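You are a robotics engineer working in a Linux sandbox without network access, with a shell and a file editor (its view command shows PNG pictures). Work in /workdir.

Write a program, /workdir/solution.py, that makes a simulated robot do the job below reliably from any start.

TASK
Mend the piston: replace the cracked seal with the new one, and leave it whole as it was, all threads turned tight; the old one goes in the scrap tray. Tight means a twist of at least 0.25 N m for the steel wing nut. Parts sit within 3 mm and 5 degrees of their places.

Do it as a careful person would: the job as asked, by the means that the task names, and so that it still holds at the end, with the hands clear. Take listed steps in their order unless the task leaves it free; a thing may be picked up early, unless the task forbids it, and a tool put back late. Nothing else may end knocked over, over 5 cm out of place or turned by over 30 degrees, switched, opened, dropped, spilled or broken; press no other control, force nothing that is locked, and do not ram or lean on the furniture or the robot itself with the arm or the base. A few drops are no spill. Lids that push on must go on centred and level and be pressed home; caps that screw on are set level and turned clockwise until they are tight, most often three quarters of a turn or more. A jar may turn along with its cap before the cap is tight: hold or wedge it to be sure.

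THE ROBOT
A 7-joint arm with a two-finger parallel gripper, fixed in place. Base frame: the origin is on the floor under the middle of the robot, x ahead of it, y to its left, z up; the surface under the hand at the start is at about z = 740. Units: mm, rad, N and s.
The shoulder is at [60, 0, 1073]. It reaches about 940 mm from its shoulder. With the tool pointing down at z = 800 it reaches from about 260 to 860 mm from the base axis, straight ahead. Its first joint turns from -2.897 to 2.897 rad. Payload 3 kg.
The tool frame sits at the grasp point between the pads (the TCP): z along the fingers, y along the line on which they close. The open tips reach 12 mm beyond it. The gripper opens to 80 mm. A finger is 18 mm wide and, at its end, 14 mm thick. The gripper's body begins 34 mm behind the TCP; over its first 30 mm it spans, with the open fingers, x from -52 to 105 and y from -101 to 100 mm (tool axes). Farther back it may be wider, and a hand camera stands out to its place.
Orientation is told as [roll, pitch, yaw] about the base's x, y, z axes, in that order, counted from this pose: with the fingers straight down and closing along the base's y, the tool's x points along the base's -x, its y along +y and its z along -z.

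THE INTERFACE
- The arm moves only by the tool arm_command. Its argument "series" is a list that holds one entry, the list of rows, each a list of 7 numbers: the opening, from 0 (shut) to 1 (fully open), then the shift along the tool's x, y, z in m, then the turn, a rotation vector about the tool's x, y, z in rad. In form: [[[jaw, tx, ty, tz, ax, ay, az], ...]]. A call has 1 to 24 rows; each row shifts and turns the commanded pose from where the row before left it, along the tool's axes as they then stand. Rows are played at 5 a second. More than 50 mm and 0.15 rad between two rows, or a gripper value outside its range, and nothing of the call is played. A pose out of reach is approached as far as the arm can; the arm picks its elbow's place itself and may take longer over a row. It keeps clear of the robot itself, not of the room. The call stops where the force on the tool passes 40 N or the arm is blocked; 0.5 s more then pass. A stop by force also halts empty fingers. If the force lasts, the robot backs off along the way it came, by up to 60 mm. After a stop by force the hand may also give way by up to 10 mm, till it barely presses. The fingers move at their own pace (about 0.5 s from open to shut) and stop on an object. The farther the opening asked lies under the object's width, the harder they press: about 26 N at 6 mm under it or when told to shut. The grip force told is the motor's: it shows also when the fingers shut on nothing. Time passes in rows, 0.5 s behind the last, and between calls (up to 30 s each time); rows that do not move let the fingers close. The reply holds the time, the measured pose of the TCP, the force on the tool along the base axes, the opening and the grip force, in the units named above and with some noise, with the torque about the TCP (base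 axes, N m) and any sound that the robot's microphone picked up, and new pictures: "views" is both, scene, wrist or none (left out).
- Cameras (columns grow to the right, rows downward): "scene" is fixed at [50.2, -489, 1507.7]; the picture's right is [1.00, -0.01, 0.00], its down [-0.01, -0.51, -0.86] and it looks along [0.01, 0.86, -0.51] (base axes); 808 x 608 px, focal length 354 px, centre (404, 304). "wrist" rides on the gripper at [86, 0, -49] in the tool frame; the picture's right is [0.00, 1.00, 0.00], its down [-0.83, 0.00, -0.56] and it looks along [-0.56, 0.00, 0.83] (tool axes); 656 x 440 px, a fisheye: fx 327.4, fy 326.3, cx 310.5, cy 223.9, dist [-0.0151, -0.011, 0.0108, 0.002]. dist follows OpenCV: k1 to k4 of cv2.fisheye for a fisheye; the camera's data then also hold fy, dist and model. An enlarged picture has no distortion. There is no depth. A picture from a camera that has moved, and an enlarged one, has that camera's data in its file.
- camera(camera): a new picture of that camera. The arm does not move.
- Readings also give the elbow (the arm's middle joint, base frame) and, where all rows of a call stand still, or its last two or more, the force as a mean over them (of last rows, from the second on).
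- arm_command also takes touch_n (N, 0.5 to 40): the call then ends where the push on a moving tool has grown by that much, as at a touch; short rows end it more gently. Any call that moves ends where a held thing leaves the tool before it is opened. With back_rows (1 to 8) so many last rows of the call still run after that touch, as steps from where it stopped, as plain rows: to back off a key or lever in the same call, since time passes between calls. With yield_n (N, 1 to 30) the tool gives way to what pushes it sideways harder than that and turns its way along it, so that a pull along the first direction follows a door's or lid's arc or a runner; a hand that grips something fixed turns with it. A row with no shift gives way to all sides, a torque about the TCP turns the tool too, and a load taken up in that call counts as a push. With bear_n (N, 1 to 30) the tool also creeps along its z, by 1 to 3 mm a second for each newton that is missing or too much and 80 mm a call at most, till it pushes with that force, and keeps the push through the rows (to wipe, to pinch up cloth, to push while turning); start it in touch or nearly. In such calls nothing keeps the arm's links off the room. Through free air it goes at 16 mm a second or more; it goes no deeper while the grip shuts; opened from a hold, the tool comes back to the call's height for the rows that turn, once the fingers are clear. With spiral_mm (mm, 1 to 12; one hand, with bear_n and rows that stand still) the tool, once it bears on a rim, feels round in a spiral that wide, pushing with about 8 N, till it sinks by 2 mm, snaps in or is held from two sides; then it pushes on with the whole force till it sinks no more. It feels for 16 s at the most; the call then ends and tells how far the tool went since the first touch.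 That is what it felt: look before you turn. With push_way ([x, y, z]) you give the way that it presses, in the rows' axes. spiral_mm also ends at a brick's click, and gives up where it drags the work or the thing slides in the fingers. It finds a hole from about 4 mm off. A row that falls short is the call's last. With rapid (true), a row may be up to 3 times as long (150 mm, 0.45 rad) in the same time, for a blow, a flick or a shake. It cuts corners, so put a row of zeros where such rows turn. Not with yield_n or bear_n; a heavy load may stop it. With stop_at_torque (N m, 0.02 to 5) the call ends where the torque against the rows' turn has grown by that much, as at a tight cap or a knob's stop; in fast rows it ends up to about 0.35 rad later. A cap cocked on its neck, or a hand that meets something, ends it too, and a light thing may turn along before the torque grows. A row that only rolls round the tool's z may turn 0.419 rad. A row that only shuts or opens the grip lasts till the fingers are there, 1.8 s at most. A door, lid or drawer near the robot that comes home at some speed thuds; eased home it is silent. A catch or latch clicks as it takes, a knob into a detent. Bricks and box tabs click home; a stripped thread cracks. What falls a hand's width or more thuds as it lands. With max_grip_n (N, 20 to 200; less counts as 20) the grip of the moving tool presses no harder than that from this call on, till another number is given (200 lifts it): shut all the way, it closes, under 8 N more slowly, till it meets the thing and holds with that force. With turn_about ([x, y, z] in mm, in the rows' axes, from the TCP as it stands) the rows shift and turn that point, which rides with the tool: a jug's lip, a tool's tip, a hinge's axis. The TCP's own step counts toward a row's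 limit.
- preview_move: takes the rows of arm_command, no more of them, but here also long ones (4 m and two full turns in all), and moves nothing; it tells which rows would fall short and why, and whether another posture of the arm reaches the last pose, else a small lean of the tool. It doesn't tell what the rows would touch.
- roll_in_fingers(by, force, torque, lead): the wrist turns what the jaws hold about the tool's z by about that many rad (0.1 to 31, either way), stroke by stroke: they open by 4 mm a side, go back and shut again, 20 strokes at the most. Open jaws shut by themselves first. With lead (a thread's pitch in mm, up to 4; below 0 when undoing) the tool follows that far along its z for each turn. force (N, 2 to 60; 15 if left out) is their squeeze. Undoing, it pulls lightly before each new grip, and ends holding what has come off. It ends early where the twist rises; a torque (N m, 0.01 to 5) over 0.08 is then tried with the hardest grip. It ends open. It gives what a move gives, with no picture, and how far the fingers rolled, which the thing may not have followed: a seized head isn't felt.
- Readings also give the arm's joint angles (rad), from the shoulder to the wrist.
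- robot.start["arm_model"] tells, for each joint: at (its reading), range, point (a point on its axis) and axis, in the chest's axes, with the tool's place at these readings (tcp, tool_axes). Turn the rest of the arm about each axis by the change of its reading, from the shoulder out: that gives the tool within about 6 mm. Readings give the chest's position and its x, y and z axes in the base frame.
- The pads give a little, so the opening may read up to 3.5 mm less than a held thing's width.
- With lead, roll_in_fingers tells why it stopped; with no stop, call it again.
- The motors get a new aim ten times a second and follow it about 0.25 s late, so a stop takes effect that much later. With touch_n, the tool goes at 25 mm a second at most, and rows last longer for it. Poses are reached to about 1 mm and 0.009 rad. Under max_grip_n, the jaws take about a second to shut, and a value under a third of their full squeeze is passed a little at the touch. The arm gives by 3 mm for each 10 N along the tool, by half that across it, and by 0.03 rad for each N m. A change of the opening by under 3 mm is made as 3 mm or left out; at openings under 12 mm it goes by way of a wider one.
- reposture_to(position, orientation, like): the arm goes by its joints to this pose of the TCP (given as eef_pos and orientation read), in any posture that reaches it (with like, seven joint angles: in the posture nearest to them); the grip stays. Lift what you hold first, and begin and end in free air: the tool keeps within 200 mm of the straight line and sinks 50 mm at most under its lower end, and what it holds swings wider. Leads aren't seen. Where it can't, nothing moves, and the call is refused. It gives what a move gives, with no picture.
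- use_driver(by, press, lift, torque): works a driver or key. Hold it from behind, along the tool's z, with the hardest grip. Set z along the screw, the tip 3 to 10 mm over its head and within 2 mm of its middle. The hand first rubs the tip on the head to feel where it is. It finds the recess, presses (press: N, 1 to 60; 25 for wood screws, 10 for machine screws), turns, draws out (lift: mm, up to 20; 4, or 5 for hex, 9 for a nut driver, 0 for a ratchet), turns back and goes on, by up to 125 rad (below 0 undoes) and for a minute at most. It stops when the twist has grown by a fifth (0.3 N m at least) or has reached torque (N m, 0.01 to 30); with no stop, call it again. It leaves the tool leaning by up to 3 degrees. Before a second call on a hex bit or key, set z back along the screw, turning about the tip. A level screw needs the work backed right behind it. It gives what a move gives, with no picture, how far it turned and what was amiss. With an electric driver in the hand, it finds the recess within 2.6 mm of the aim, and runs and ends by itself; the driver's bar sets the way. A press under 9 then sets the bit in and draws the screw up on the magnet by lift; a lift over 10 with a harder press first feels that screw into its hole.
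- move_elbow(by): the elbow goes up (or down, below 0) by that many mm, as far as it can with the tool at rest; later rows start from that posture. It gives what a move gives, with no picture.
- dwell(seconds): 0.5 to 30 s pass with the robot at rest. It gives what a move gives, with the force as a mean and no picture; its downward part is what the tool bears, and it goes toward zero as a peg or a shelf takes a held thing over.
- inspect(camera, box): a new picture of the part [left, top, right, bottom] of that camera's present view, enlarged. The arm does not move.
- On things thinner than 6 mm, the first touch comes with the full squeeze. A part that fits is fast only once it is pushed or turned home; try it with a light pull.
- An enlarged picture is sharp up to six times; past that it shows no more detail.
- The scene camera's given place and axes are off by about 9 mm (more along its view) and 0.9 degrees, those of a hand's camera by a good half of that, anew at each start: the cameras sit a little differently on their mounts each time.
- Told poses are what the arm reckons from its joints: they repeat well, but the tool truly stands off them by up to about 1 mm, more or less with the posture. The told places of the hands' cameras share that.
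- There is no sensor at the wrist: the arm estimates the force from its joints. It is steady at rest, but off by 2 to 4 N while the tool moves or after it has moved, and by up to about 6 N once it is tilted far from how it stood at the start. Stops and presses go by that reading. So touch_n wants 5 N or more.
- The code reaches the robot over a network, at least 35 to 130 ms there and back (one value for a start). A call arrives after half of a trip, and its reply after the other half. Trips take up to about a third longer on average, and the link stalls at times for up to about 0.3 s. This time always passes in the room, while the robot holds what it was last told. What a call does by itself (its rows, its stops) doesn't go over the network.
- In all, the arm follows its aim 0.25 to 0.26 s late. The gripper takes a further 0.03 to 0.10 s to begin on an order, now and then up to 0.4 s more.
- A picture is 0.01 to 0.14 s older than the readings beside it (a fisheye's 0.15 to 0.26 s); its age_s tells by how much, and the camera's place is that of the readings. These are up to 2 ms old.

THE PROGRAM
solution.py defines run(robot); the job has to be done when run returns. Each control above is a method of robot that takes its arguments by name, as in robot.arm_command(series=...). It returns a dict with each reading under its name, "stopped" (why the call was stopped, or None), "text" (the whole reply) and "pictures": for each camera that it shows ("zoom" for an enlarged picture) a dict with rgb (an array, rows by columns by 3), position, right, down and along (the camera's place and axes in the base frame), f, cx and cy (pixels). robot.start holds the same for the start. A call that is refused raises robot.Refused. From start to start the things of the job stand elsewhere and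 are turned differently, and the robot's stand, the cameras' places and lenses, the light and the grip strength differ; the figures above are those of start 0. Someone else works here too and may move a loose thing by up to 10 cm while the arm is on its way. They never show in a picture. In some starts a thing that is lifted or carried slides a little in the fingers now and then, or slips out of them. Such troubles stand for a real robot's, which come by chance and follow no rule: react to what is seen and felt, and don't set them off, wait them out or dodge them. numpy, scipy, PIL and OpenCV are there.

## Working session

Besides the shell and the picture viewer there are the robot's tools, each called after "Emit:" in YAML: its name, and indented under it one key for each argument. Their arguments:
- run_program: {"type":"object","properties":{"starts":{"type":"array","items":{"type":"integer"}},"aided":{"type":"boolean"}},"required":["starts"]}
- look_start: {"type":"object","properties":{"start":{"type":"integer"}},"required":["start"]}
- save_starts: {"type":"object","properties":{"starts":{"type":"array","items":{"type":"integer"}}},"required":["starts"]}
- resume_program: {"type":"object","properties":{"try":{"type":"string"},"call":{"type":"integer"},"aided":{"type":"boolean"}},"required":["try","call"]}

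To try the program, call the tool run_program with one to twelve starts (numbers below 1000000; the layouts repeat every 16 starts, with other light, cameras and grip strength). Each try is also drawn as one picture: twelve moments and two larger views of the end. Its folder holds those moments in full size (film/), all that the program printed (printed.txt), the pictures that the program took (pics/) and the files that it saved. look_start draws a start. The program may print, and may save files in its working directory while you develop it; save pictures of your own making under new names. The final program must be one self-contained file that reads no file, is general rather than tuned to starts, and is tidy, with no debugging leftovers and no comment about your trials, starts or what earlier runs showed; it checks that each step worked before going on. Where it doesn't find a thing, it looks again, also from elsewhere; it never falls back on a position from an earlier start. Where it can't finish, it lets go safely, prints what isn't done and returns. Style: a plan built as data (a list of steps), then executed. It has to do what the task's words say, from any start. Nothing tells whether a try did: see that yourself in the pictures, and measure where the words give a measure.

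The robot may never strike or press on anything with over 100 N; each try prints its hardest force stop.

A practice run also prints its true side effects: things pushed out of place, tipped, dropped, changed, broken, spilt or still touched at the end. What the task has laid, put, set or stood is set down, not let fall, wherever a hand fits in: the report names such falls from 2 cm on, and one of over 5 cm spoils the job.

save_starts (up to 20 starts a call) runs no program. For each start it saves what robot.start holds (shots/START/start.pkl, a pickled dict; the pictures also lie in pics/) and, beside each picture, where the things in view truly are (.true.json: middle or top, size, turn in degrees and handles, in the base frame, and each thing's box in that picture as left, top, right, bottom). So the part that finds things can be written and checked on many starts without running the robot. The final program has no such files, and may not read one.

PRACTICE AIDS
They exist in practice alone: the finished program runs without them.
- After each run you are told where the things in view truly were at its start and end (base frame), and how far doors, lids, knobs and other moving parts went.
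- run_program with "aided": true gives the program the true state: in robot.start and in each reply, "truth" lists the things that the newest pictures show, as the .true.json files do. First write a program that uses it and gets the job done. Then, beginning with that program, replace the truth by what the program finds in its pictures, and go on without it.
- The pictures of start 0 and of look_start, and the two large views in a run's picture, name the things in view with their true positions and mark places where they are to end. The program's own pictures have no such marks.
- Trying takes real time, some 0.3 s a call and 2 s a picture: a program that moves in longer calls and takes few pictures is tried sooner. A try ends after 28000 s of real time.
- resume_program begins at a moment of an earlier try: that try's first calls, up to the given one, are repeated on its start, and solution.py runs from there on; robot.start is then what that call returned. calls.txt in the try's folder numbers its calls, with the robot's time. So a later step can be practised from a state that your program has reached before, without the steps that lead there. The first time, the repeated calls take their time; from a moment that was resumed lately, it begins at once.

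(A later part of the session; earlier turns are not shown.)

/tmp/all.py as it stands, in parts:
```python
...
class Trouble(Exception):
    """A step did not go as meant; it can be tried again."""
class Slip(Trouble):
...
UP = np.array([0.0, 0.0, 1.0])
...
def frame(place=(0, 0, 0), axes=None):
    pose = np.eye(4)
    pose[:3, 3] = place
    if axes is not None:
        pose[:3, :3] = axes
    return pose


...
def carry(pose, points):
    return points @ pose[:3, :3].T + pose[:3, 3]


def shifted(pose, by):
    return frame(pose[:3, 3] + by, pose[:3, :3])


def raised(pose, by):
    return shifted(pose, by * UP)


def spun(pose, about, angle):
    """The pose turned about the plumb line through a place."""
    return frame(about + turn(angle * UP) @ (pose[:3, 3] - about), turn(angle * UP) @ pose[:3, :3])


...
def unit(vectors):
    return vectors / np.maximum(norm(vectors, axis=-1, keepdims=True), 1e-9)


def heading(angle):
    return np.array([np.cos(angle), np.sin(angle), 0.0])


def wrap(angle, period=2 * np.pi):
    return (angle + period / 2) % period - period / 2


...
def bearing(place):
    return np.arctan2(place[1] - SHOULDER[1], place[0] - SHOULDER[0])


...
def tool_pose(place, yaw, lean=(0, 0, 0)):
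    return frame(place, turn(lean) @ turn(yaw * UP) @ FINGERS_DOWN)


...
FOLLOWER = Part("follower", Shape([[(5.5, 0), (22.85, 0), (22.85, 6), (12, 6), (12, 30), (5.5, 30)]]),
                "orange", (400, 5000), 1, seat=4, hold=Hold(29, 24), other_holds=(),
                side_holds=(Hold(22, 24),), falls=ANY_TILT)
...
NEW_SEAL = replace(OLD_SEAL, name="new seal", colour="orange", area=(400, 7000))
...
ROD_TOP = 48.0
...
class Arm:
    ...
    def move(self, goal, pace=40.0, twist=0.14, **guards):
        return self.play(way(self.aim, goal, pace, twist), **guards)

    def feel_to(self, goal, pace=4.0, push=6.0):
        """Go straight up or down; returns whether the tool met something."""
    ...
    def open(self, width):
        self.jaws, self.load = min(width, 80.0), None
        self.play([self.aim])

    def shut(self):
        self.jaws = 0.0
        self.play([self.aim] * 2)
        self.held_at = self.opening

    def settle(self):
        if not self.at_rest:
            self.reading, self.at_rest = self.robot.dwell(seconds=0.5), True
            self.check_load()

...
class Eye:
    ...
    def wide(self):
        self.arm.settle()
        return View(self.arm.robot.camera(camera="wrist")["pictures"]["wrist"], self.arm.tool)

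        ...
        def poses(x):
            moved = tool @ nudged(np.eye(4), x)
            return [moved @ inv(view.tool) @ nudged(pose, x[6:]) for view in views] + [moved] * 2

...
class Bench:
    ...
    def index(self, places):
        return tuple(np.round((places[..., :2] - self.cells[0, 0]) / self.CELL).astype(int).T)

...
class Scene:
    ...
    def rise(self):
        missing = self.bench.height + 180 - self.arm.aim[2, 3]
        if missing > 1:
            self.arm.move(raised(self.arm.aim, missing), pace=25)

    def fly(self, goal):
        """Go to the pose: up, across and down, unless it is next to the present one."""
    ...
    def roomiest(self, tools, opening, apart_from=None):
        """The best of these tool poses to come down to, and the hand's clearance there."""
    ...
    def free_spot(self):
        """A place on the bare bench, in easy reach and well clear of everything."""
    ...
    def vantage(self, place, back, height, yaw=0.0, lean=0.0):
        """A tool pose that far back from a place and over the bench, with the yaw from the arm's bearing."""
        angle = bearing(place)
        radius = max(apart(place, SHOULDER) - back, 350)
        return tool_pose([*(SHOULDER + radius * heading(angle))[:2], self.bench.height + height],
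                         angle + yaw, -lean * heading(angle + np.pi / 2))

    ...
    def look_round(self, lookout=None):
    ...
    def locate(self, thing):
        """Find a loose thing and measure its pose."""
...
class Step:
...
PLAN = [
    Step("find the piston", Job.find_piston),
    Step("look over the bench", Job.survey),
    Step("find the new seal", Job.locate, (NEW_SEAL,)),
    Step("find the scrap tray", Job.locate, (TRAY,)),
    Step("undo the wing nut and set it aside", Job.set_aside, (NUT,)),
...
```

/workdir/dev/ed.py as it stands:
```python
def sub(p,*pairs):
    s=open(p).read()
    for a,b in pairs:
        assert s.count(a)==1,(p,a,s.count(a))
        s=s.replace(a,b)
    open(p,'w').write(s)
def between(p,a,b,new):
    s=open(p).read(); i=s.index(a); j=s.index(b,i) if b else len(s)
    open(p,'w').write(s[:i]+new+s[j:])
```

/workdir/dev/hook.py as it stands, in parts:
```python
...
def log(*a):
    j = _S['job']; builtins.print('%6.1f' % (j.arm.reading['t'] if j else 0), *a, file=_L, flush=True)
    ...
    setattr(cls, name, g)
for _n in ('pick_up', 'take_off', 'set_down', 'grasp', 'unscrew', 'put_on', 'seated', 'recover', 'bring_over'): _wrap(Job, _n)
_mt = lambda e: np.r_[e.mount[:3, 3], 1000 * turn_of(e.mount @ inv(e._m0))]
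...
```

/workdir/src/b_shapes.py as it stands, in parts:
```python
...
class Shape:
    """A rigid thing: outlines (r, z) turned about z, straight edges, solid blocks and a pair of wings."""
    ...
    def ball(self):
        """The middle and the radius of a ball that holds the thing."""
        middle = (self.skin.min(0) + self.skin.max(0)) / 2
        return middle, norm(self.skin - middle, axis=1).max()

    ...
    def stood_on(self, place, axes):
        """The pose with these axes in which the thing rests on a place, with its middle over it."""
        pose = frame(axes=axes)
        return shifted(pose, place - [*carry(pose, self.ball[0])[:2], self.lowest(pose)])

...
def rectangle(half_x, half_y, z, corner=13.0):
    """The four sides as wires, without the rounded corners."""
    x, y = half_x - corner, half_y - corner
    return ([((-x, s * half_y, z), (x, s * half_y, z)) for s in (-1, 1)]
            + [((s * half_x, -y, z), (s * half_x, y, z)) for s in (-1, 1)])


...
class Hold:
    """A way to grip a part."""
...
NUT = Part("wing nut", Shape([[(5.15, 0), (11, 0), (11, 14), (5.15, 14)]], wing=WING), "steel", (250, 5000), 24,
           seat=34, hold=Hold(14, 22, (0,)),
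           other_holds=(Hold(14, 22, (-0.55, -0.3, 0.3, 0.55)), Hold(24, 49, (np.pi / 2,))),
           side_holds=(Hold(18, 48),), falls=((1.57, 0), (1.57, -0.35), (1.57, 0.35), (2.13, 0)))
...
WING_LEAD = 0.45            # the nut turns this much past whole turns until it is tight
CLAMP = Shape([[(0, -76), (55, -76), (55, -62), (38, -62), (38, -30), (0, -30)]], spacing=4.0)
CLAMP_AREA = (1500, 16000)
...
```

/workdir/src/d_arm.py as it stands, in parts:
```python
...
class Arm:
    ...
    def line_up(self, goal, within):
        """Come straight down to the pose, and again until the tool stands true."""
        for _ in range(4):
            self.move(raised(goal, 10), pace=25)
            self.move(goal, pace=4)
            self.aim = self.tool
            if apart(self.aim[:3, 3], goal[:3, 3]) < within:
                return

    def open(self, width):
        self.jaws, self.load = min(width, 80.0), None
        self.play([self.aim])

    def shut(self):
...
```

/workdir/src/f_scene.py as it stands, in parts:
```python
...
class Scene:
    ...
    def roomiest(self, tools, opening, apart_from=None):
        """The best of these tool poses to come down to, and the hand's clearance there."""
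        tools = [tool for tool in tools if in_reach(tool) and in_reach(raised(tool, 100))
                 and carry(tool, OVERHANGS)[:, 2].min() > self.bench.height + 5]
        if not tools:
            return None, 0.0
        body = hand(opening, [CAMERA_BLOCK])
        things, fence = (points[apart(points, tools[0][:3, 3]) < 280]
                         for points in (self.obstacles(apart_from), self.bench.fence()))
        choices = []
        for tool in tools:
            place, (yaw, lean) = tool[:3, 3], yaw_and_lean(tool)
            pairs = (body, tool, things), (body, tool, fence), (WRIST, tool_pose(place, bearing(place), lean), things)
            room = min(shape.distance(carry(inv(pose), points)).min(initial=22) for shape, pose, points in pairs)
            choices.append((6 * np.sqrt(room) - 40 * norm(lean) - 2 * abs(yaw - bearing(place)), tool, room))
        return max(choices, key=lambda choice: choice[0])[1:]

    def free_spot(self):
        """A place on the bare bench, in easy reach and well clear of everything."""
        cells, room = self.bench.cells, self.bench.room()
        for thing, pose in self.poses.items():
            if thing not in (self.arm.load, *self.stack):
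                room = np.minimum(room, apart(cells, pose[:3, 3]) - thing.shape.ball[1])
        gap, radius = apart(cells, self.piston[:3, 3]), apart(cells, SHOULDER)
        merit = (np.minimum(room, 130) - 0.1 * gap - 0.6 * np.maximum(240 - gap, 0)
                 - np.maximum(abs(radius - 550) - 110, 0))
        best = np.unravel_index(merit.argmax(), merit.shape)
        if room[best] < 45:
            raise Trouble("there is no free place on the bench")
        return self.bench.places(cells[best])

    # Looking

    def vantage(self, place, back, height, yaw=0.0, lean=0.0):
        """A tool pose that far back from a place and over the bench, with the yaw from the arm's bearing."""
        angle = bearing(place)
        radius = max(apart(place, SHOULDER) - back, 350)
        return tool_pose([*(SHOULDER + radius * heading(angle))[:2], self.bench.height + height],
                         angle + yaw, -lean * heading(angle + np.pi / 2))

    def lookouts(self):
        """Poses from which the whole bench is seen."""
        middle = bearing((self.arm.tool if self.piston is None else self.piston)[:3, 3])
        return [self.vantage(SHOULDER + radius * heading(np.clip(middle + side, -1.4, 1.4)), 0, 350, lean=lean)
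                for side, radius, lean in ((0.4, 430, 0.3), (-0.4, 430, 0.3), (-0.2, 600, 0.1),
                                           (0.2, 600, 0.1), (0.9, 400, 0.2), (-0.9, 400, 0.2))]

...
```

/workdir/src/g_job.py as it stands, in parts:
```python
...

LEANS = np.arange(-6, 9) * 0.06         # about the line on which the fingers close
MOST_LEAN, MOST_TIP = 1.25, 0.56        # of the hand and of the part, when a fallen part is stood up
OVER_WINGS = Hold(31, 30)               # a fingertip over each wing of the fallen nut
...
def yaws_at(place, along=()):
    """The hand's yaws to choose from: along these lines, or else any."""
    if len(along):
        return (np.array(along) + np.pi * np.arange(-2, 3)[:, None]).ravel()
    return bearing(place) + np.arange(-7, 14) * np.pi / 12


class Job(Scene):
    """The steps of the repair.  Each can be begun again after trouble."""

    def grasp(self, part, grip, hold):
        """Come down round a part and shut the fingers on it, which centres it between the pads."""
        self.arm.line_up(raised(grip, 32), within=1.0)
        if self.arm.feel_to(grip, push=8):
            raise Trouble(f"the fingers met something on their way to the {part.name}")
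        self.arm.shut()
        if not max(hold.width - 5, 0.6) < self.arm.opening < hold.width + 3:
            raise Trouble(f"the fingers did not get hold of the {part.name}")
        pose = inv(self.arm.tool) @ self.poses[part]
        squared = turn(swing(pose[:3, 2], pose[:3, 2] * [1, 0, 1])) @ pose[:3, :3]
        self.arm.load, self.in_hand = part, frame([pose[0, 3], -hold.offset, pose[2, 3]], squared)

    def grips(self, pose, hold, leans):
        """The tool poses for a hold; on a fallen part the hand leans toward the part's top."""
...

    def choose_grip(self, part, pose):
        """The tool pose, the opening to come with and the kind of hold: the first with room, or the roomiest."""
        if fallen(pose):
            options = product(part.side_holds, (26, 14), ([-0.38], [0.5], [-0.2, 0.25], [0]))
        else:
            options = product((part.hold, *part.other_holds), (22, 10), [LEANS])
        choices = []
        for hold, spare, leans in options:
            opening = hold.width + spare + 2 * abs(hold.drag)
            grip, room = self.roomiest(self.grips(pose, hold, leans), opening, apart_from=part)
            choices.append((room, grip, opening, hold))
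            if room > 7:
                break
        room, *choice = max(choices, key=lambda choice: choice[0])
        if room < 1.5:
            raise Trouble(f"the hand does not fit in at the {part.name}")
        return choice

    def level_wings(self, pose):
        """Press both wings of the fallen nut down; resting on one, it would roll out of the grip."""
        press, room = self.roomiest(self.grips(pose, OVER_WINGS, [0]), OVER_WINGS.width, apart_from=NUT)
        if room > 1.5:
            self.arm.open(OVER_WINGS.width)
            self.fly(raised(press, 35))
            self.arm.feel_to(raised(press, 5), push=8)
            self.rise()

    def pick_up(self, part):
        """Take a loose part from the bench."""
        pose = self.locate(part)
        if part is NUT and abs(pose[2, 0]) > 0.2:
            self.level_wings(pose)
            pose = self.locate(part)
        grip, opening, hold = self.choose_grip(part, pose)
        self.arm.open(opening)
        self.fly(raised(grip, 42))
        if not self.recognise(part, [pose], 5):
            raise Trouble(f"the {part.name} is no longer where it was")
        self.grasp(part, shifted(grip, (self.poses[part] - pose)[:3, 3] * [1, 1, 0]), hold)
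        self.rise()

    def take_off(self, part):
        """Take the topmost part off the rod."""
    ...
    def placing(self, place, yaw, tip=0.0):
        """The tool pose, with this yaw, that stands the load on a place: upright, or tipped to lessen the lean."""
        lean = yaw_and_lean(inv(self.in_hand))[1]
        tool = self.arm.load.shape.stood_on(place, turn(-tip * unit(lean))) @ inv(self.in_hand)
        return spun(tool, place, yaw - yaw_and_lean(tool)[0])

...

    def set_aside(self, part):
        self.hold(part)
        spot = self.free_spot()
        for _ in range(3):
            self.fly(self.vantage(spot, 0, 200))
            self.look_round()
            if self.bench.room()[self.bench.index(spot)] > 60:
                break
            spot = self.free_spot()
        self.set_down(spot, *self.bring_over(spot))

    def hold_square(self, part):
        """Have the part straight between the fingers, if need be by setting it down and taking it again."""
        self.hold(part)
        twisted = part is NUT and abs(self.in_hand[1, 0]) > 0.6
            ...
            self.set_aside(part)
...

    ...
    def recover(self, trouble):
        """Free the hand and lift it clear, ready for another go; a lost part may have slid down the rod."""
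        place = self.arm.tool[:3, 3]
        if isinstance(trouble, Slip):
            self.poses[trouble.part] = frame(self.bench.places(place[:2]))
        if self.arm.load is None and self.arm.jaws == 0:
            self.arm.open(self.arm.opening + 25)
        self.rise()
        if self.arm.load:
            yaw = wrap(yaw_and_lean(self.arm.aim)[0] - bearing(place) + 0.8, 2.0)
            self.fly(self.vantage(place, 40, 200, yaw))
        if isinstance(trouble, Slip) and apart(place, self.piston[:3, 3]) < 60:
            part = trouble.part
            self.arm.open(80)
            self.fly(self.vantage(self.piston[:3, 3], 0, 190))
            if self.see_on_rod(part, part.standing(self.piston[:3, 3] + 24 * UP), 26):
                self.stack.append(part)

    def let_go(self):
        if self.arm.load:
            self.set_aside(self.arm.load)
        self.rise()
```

View /tmp/v.png

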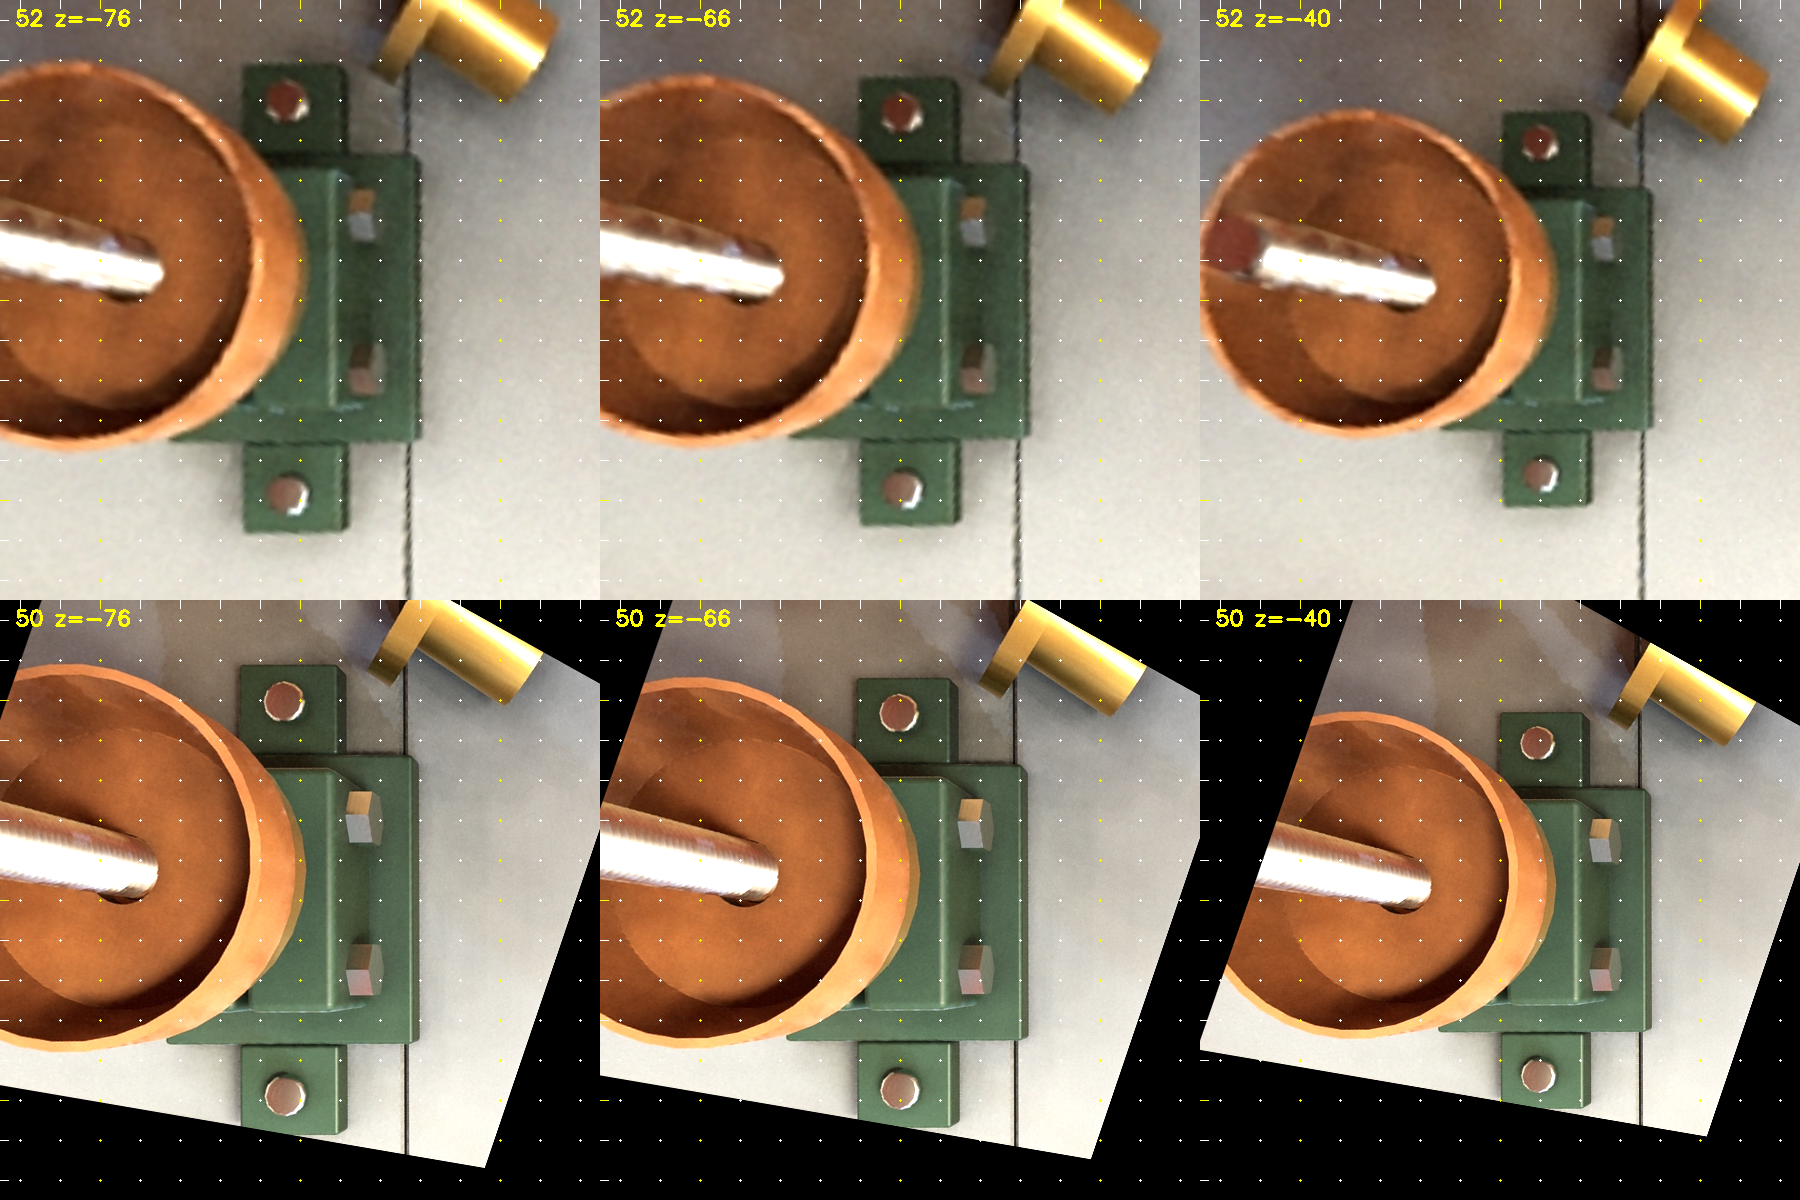

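View /tmp/v2.png

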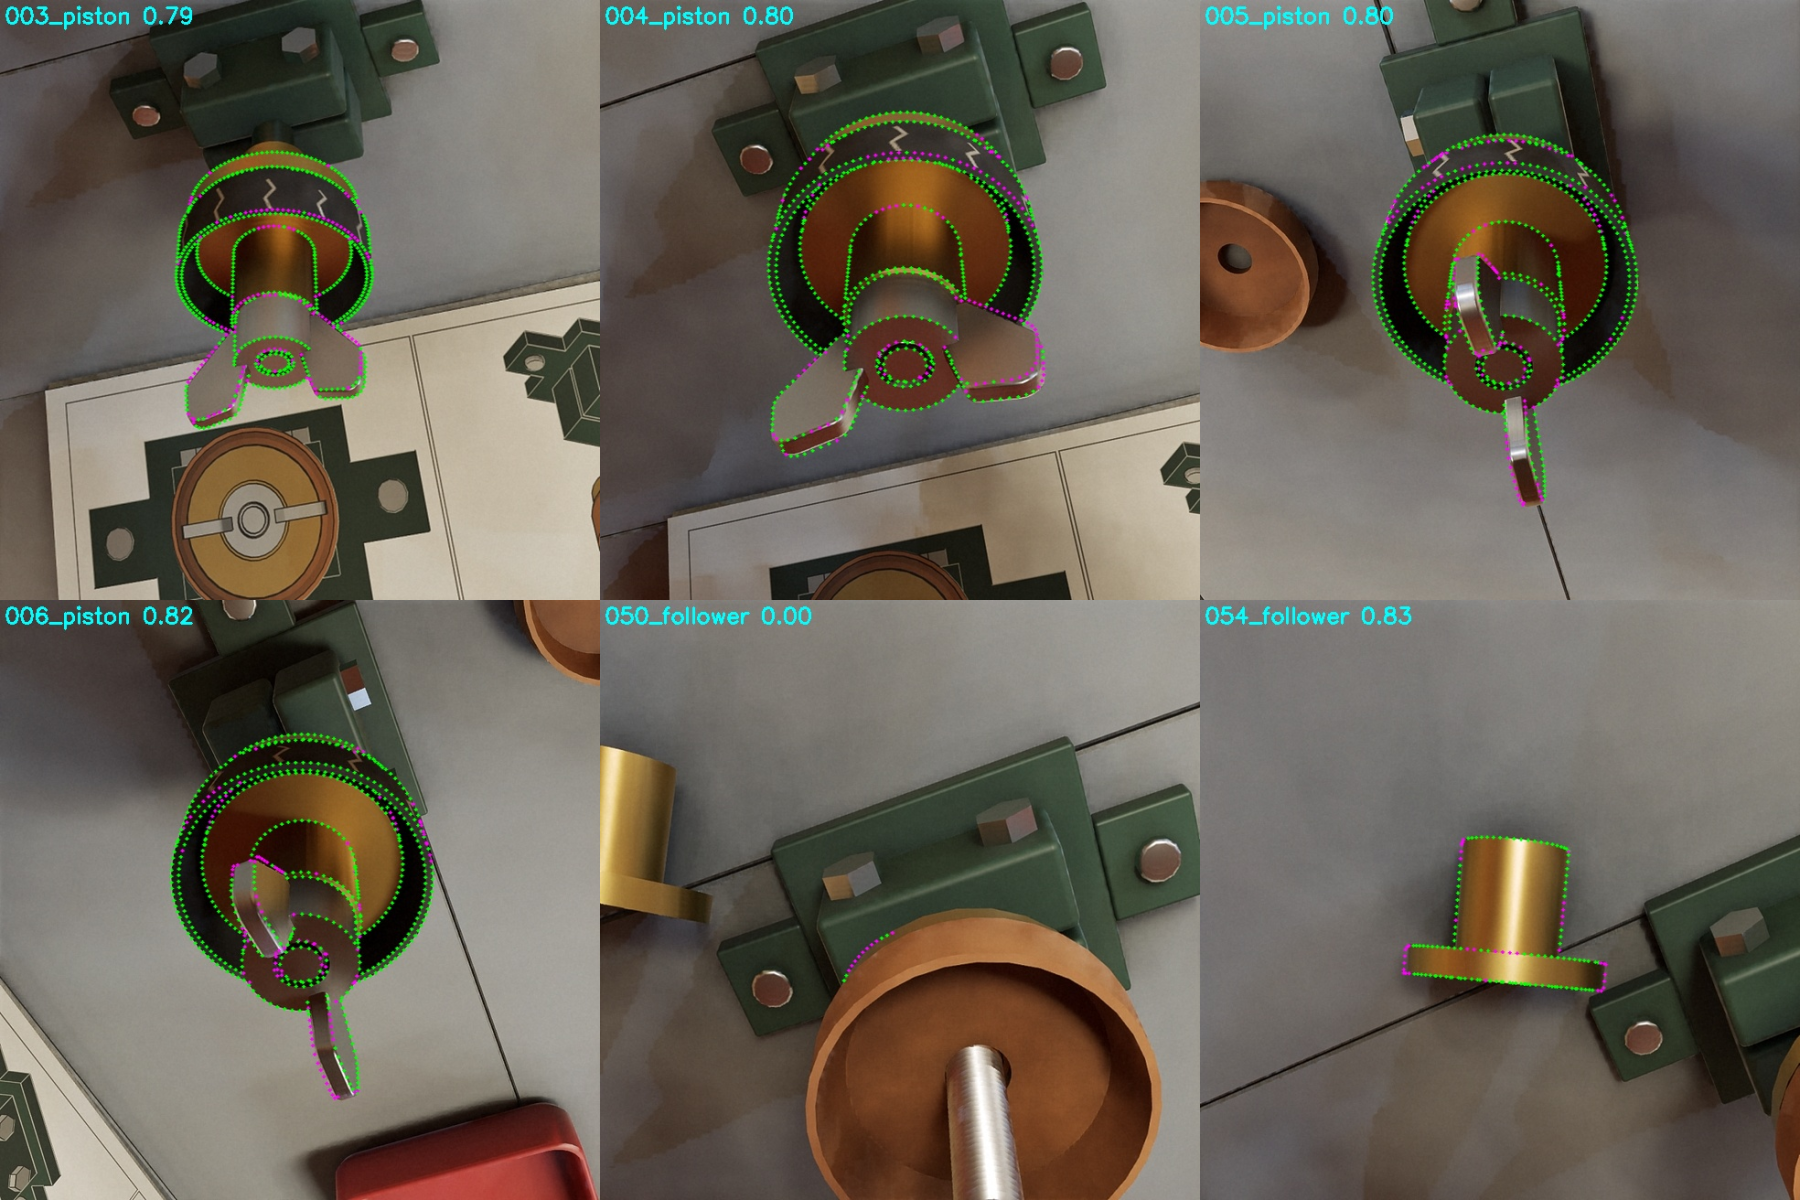

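```bash
cd /workdir; cp -r src /tmp/src_028; python3 - <<'EOF'
exec(open('dev/ed.py').read())
sub('src/b_shapes.py',
('''CLAMP = Shape([[(0, -76), (55, -76), (55, -62), (38, -62), (38, -30), (0, -30)]], spacing=4.0)''',
'''CLAMP = Shape(wires=rectangle(57, 12, -67, 0) + rectangle(34, 30, -66, 0) + rectangle(27, 25, -36, 0))'''))
sub('src/g_job.py',
('''    def choose_grip(self, part, pose):
        """The tool pose, the opening to come with and the kind of hold: the first with room, or the roomiest."""
''','''    def choose_grip(self, part, pose):
        """The room, the tool pose, the opening to come with and the hold: the first with room, or the roomiest."""
'''),
('''        room, *choice = max(choices, key=lambda choice: choice[0])
        if room < 1.5:
            raise Trouble(f"the hand does not fit in at the {part.name}")
        return choice
''','''        return max(choices, key=lambda choice: choice[0])

    def lift_out(self, part, pose):
        """Take a hemmed-in part in whatever way the hand fits, and lay it on the open bench."""
        middle, radius = carry(pose, part.shape.ball[0]), part.shape.ball[1]
        outward, opening = unit((middle - self.piston[:3, 3]) * [1, 1, 0]), 2 * radius + 8
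        for out, up in product((0, 6, 12), (-4, 4)):
            grips = self.grips(frame(middle + out * outward), Hold(up, opening), np.arange(-6, 7) * 0.12)
            grip, room = self.roomiest(grips, opening, apart_from=part)
            if room > LEAST_ROOM:
                break
        else:
            raise Trouble(f"the hand does not fit in at the {part.name}")
        self.arm.open(opening)
        self.fly(raised(grip, 60))
        if self.arm.feel_to(grip, push=8):
            self.arm.move(raised(self.arm.aim, 2))
        self.arm.shut()
        if self.arm.opening < 1:
            raise Trouble(f"the fingers did not get hold of the {part.name}")
        self.arm.load, self.in_hand = part, inv(self.arm.tool) @ pose
        self.rise()
        spot = self.checked_spot()
        laid = shifted(grip, part.shape.stood_on(spot, pose[:3, :3])[:3, 3] - pose[:3, 3])
        laid, room = self.roomiest([spun(laid, spot, angle) for angle in np.arange(24) * np.pi / 12], opening)
        self.fly(raised(laid, 30))
        self.arm.feel_to(raised(laid, -4))
        self.poses[part] = frame(spot)
        self.arm.open(opening)
        self.rise()
'''),
('''        if room > 1.5:
            self.arm.open(OVER_WINGS.width)''','''        if room > LEAST_ROOM:
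            self.arm.open(OVER_WINGS.width)'''),
('''        pose = self.locate(part)
        if part is NUT and abs(pose[2, 0]) > 0.2:
            self.level_wings(pose)
            pose = self.locate(part)
        grip, opening, hold = self.choose_grip(part, pose)
        self.arm.open(opening)
''','''        for _ in range(4):
            pose = self.locate(part)
            room, grip, opening, hold = self.choose_grip(part, pose)
            if room < LEAST_ROOM:
                self.lift_out(part, pose)
            elif part is NUT and abs(pose[2, 0]) > 0.2:
                self.level_wings(pose)
            else:
                break
        self.arm.open(opening)
'''),
('''    def set_aside(self, part):
        self.hold(part)
        spot = self.free_spot()
        for _ in range(3):
            self.fly(self.vantage(spot, 0, 200))
            self.look_round()
            if self.bench.room()[self.bench.index(spot)] > 60:
                break
            spot = self.free_spot()
        self.set_down''','''    def checked_spot(self):
        """A free place that a fresh look from above shows to be bare still."""
        for _ in range(3):
            spot = self.free_spot()
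            self.fly(self.vantage(spot, 0, 200))
            self.look_round()
            if self.bench.room()[self.bench.index(spot)] > 60:
                return spot
        return self.free_spot()

    def set_aside(self, part):
        self.hold(part)
        spot = self.checked_spot()
        self.set_down'''),
('''LEANS = np.arange(-6, 9)''','''LEAST_ROOM = 1.5                        # between the hand and anything but the part
LEANS = np.arange(-6, 9)'''))
EOF
sed -n '/def lift_out/,/def take_off/p' src/g_job.py
```

```text
    def lift_out(self, part, pose):
        """Take a hemmed-in part in whatever way the hand fits, and lay it on the open bench."""
        middle, radius = carry(pose, part.shape.ball[0]), part.shape.ball[1]
        outward, opening = unit((middle - self.piston[:3, 3]) * [1, 1, 0]), 2 * radius + 8
        for out, up in product((0, 6, 12), (-4, 4)):
            grips = self.grips(frame(middle + out * outward), Hold(up, opening), np.arange(-6, 7) * 0.12)
            grip, room = self.roomiest(grips, opening, apart_from=part)
            if room > LEAST_ROOM:
                break
        else:
            raise Trouble(f"the hand does not fit in at the {part.name}")
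        self.arm.open(opening)
        self.fly(raised(grip, 60))
        if self.arm.feel_to(grip, push=8):
            self.arm.move(raised(self.arm.aim, 2))
        self.arm.shut()
        if self.arm.opening < 1:
            raise Trouble(f"the fingers did not get hold of the {part.name}")
        self.arm.load, self.in_hand = part, inv(self.arm.tool) @ pose
        self.rise()
        spot = self.checked_spot()
        laid = shifted(grip, part.shape.stood_on(spot, pose[:3, :3])[:3, 3] - pose[:3, 3])
        laid, room = self.roomiest([spun(laid, spot, angle) for angle in np.arange(24) * np.pi / 12], opening)
        self.fly(raised(laid, 30))
        self.arm.feel_to(raised(laid, -4))
        self.poses[part] = frame(spot)
        self.arm.open(opening)
        self.rise()

    def level_wings(self, pose):
        """Press both wings of the fallen nut down; resting on one, it would roll out of the grip."""
        press, room = self.roomiest(self.grips(pose, OVER_WINGS, [0]), OVER_WINGS.width, apart_from=NUT)
        if room > LEAST_ROOM:
            self.arm.open(OVER_WINGS.width)
            self.fly(raised(press, 35))
            self.arm.feel_to(raised(press, 5), push=8)
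            self.rise()

    def pick_up(self, part):
        """Take a loose part from the bench."""
        for _ in range(4):
            pose = self.locate(part)
            room, grip, opening, hold = self.choose_grip(part, pose)
            if room < LEAST_ROOM:
                self.lift_out(part, pose)
            elif part is NUT and abs(pose[2, 0]) > 0.2:
                self.level_wings(pose)
            else:
                break
        self.arm.open(opening)
        self.fly(raised(grip, 42))
        if not self.recognise(part, [pose], 5):
            raise Trouble(f"the {part.name} is no longer where it was")
        self.grasp(part, shifted(grip, (self.poses[part] - pose)[:3, 3] * [1, 1, 0]), hold)
        self.rise()

    def take_off(self, part):
```

```bash
cd /workdir; python3 - <<'EOF'
exec(open('dev/ed.py').read())
between('src/g_job.py','        self.arm.load, self.in_hand = part, inv(self.arm.tool) @ pose\n        self.rise()\n        spot','    def level_wings',
'''        self.arm.load, self.in_hand = part, inv(self.arm.tool) @ pose
        self.lay_down()

''')
between('src/g_job.py','        for _ in range(4):\n            pose = self.locate(part)','        self.arm.open(opening)\n        self.fly(raised(grip, 42))',
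'''        pose = self.locate(part)
        if self.choose_grip(part, pose)[0] < LEAST_ROOM:
            self.lift_out(part, pose)
            pose = self.locate(part)
        if part is NUT and abs(pose[2, 0]) > 0.2:
            self.level_wings(pose)
            pose = self.locate(part)
        room, grip, opening, hold = self.choose_grip(part, pose)
        if room < LEAST_ROOM:
            raise Trouble(f"the hand does not fit in at the {part.name}")
''')
sub('src/g_job.py',
('''    def set_aside(self, part):
''','''    def lay_down(self):
        """Lower the load onto the open bench by feel, however it sits in the fingers, and let go."""
        self.rise()
        spot = self.checked_spot()
        low, room = self.roomiest([tool_pose(spot + 12.5 * UP, yaw) for yaw in yaws_at(spot)], 80)
        if room < LEAST_ROOM:
            raise Trouble("the hand does not fit in at the free place")
        self.fly(raised(low, 60))
        self.arm.feel_to(low)
        self.poses[self.arm.load] = frame(spot)
        self.arm.open(80)
        self.rise()

    def set_aside(self, part):
'''),
('''    """The steps of the repair.  Each can be begun again after trouble."""
''','''    """The steps of the repair.  Each can be begun again after trouble."""

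    setbacks = 0        # troubles since the load was gripped
'''),
('''frame([pose[0, 3], -hold.offset, pose[2, 3]], squared)
''','''frame([pose[0, 3], -hold.offset, pose[2, 3]], squared)
        self.setbacks = 0
'''),
('''        if self.arm.load:
            yaw = wrap(''','''        self.setbacks += 1
        if self.arm.load and self.setbacks > 2:
            self.lay_down()
        elif self.arm.load:
            yaw = wrap('''),
('''            self.set_aside(self.arm.load)
        self.rise()''','''            self.lay_down()
        self.rise()'''))
EOF
sed -i "s/'recover', 'bring_over')/'recover', 'bring_over', 'lift_out', 'lay_down', 'level_wings')/" dev/hook.py
cat > dev/x_drop.py <<'EOF'

_rng = np.random.default_rng(int(time.time()))
def dump(job, part):
    if part in job.stack: job.take_off(part)
    job.hold_square(part)
    r, a = _rng.uniform(4, 40), _rng.uniform(0, 6.28)
    place = job.piston[:3, 3] + r * heading(a) + (ROD_TOP + _rng.uniform(22, 40)) * UP
    job.fly(job.placing(place, bearing(place) + _rng.uniform(-.5, 1.5)))
    job.arm.open(80); job.arm.settle(); job.eye.wide()
    log('DROPPED', part.name, 'r %.0f' % r, np.array(_S['truth'].get(next(n for n in _S['truth'] if part.name in n))[0]) - job.piston[:3, 3], _S['truth'].get(next(n for n in _S['truth'] if part.name in n))[1:])
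    job.recover(Slip(part))

def fetch(job, part):
    job.hold_square(part)

def _loop(part, n): return [Step("dump", dump, (part,)), Step("fetch", fetch, (part,))] * n
_old = PLAN[:]
PLAN[:] = _old[:5] + _loop(FOLLOWER, 5) + _old[5:7] + _loop(NEW_SEAL, 4) + _old[7:9] + _loop(NUT, 5) + _old[9:10]
EOF
dev/build.sh dev/x_drop.py
```

```text
1459 /tmp/clean.py
```

Emit:
run_program:
  starts: [202,205]
  aided: true

```text
start 202: the program ran to its end; ended at 779 s after 502 calls; force stops 0; side effects: none; picture: runs/029_start202/film.png
truly, at the start (base frame, mm): backing plate middle [658.0, 304.0, 813.0], turned -45.0 degrees; new seal middle [597.0, 223.0, 749.0], turned 56.0 degrees; brass follower middle [658.0, 304.0, 835.0], turned -45.0 degrees; steel wing nut middle [658.0, 304.0, 864.0], turned -45.0 degrees; cracked seal middle [658.0, 304.0, 825.0], turned -45.0 degrees; scrap tray top [488.0, 488.0, 744.0], turned -45.0 degrees
truly, at the end (base frame, mm): backing plate middle [658.0, 304.0, 813.0], turned -43.0 degrees; new seal middle [627.0, 157.0, 749.0], turned 34.0 degrees; brass follower middle [421.0, 203.0, 757.0], turned -139.0 degrees; steel wing nut middle [424.0, 248.0, 754.0], turned 34.0 degrees; cracked seal middle [657.0, 304.0, 825.0], turned -43.0 degrees; scrap tray top [488.0, 488.0, 744.0], turned -45.0 degrees
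Trouble: the follower is nowhere to be seen.
Trouble: the follower is nowhere to be seen.
Trouble: the follower is nowhere to be seen.
Trouble: the follower is nowhere to be seen.
Trouble: the follower is nowhere to be seen.
Trouble: the follower is nowhere to be seen.
Trouble: the follower is nowhere to be seen.
Trouble: the follower is nowhere to be seen.
Trouble: the follower is nowhere to be seen.
Trouble: the follower is nowhere to be seen.
Trouble: the follower is nowhere to be seen.
Trouble: the follower is nowhere to be seen.
Not done: fetch; dump; fetch; dump; fetch; dump; fetch; dump; fetch; take off the follower and set it aside; put the cracked seal in the scrap tray; dump; fetch; dump; fetch; dump; fetch; dump; fetch; put the new seal on the rod; put the follower back; dump; fetch; dump; fetch; dump; fetch; dump; fetch; dump; fetch; put the wing nut back.

start 205: the program ran to its end; ended at 342 s after 216 calls; force stops 1, the hardest at 40 N; side effects: none; picture: runs/029_start205/film.png
truly, at the start (base frame, mm): backing plate middle [780.0, -200.0, 813.0], turned -90.0 degrees; new seal middle [849.0, -250.0, 749.0], turned -27.0 degrees; brass follower middle [780.0, -200.0, 835.0], turned -90.0 degrees; steel wing nut middle [780.0, -200.0, 864.0], turned -90.0 degrees; cracked seal middle [780.0, -200.0, 825.0], turned -90.0 degrees; scrap tray top [790.0, 50.0, 744.0], turned -90.0 degrees
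truly, at the end (base frame, mm): backing plate middle [779.0, -201.0, 813.0], turned -90.0 degrees; new seal middle [849.0, -250.0, 749.0], turned -27.0 degrees; brass follower middle [863.0, -173.0, 756.0], turned -126.0 degrees; steel wing nut middle [548.0, -139.0, 754.0], turned -16.0 degrees; cracked seal middle [781.0, -200.0, 825.0], turned -91.0 degrees; scrap tray top [790.0, 50.0, 744.0], turned -90.0 degrees; scrap tray middle [790.0, 50.0, 754.0], turned -90.0 degrees; leaflet middle [1121.0, -146.0, 873.0], turned -85.0 degrees
Trouble: the arm fell short of its aim (stopped in row 12: the force on the tool passed its limit at 40 N (the readings are from after the stop); the commanded pose is now the measured one).
Trouble: the hand does not fit in at the follower.
Trouble: the hand does not fit in at the follower.
Trouble: the hand does not fit in at the follower.
Trouble: the hand does not fit in at the follower.
Trouble: the hand does not fit in at the follower.
Trouble: the hand does not fit in at the follower.
Trouble: the hand does not fit in at the follower.
Trouble: the hand does not fit in at the follower.
Trouble: the hand does not fit in at the follower.
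Trouble: the hand does not fit in at the follower.
Trouble: the hand does not fit in at the follower.
Trouble: the hand does not fit in at the follower.
Not done: fetch; dump; fetch; dump; fetch; dump; fetch; dump; fetch; take off the follower and set it aside; put the cracked seal in the scrap tray; dump; fetch; dump; fetch; dump; fetch; dump; fetch; put the new seal on the rod; put the follower back; dump; fetch; dump; fetch; dump; fetch; dump; fetch; dump; fetch; put the wing nut back.
```

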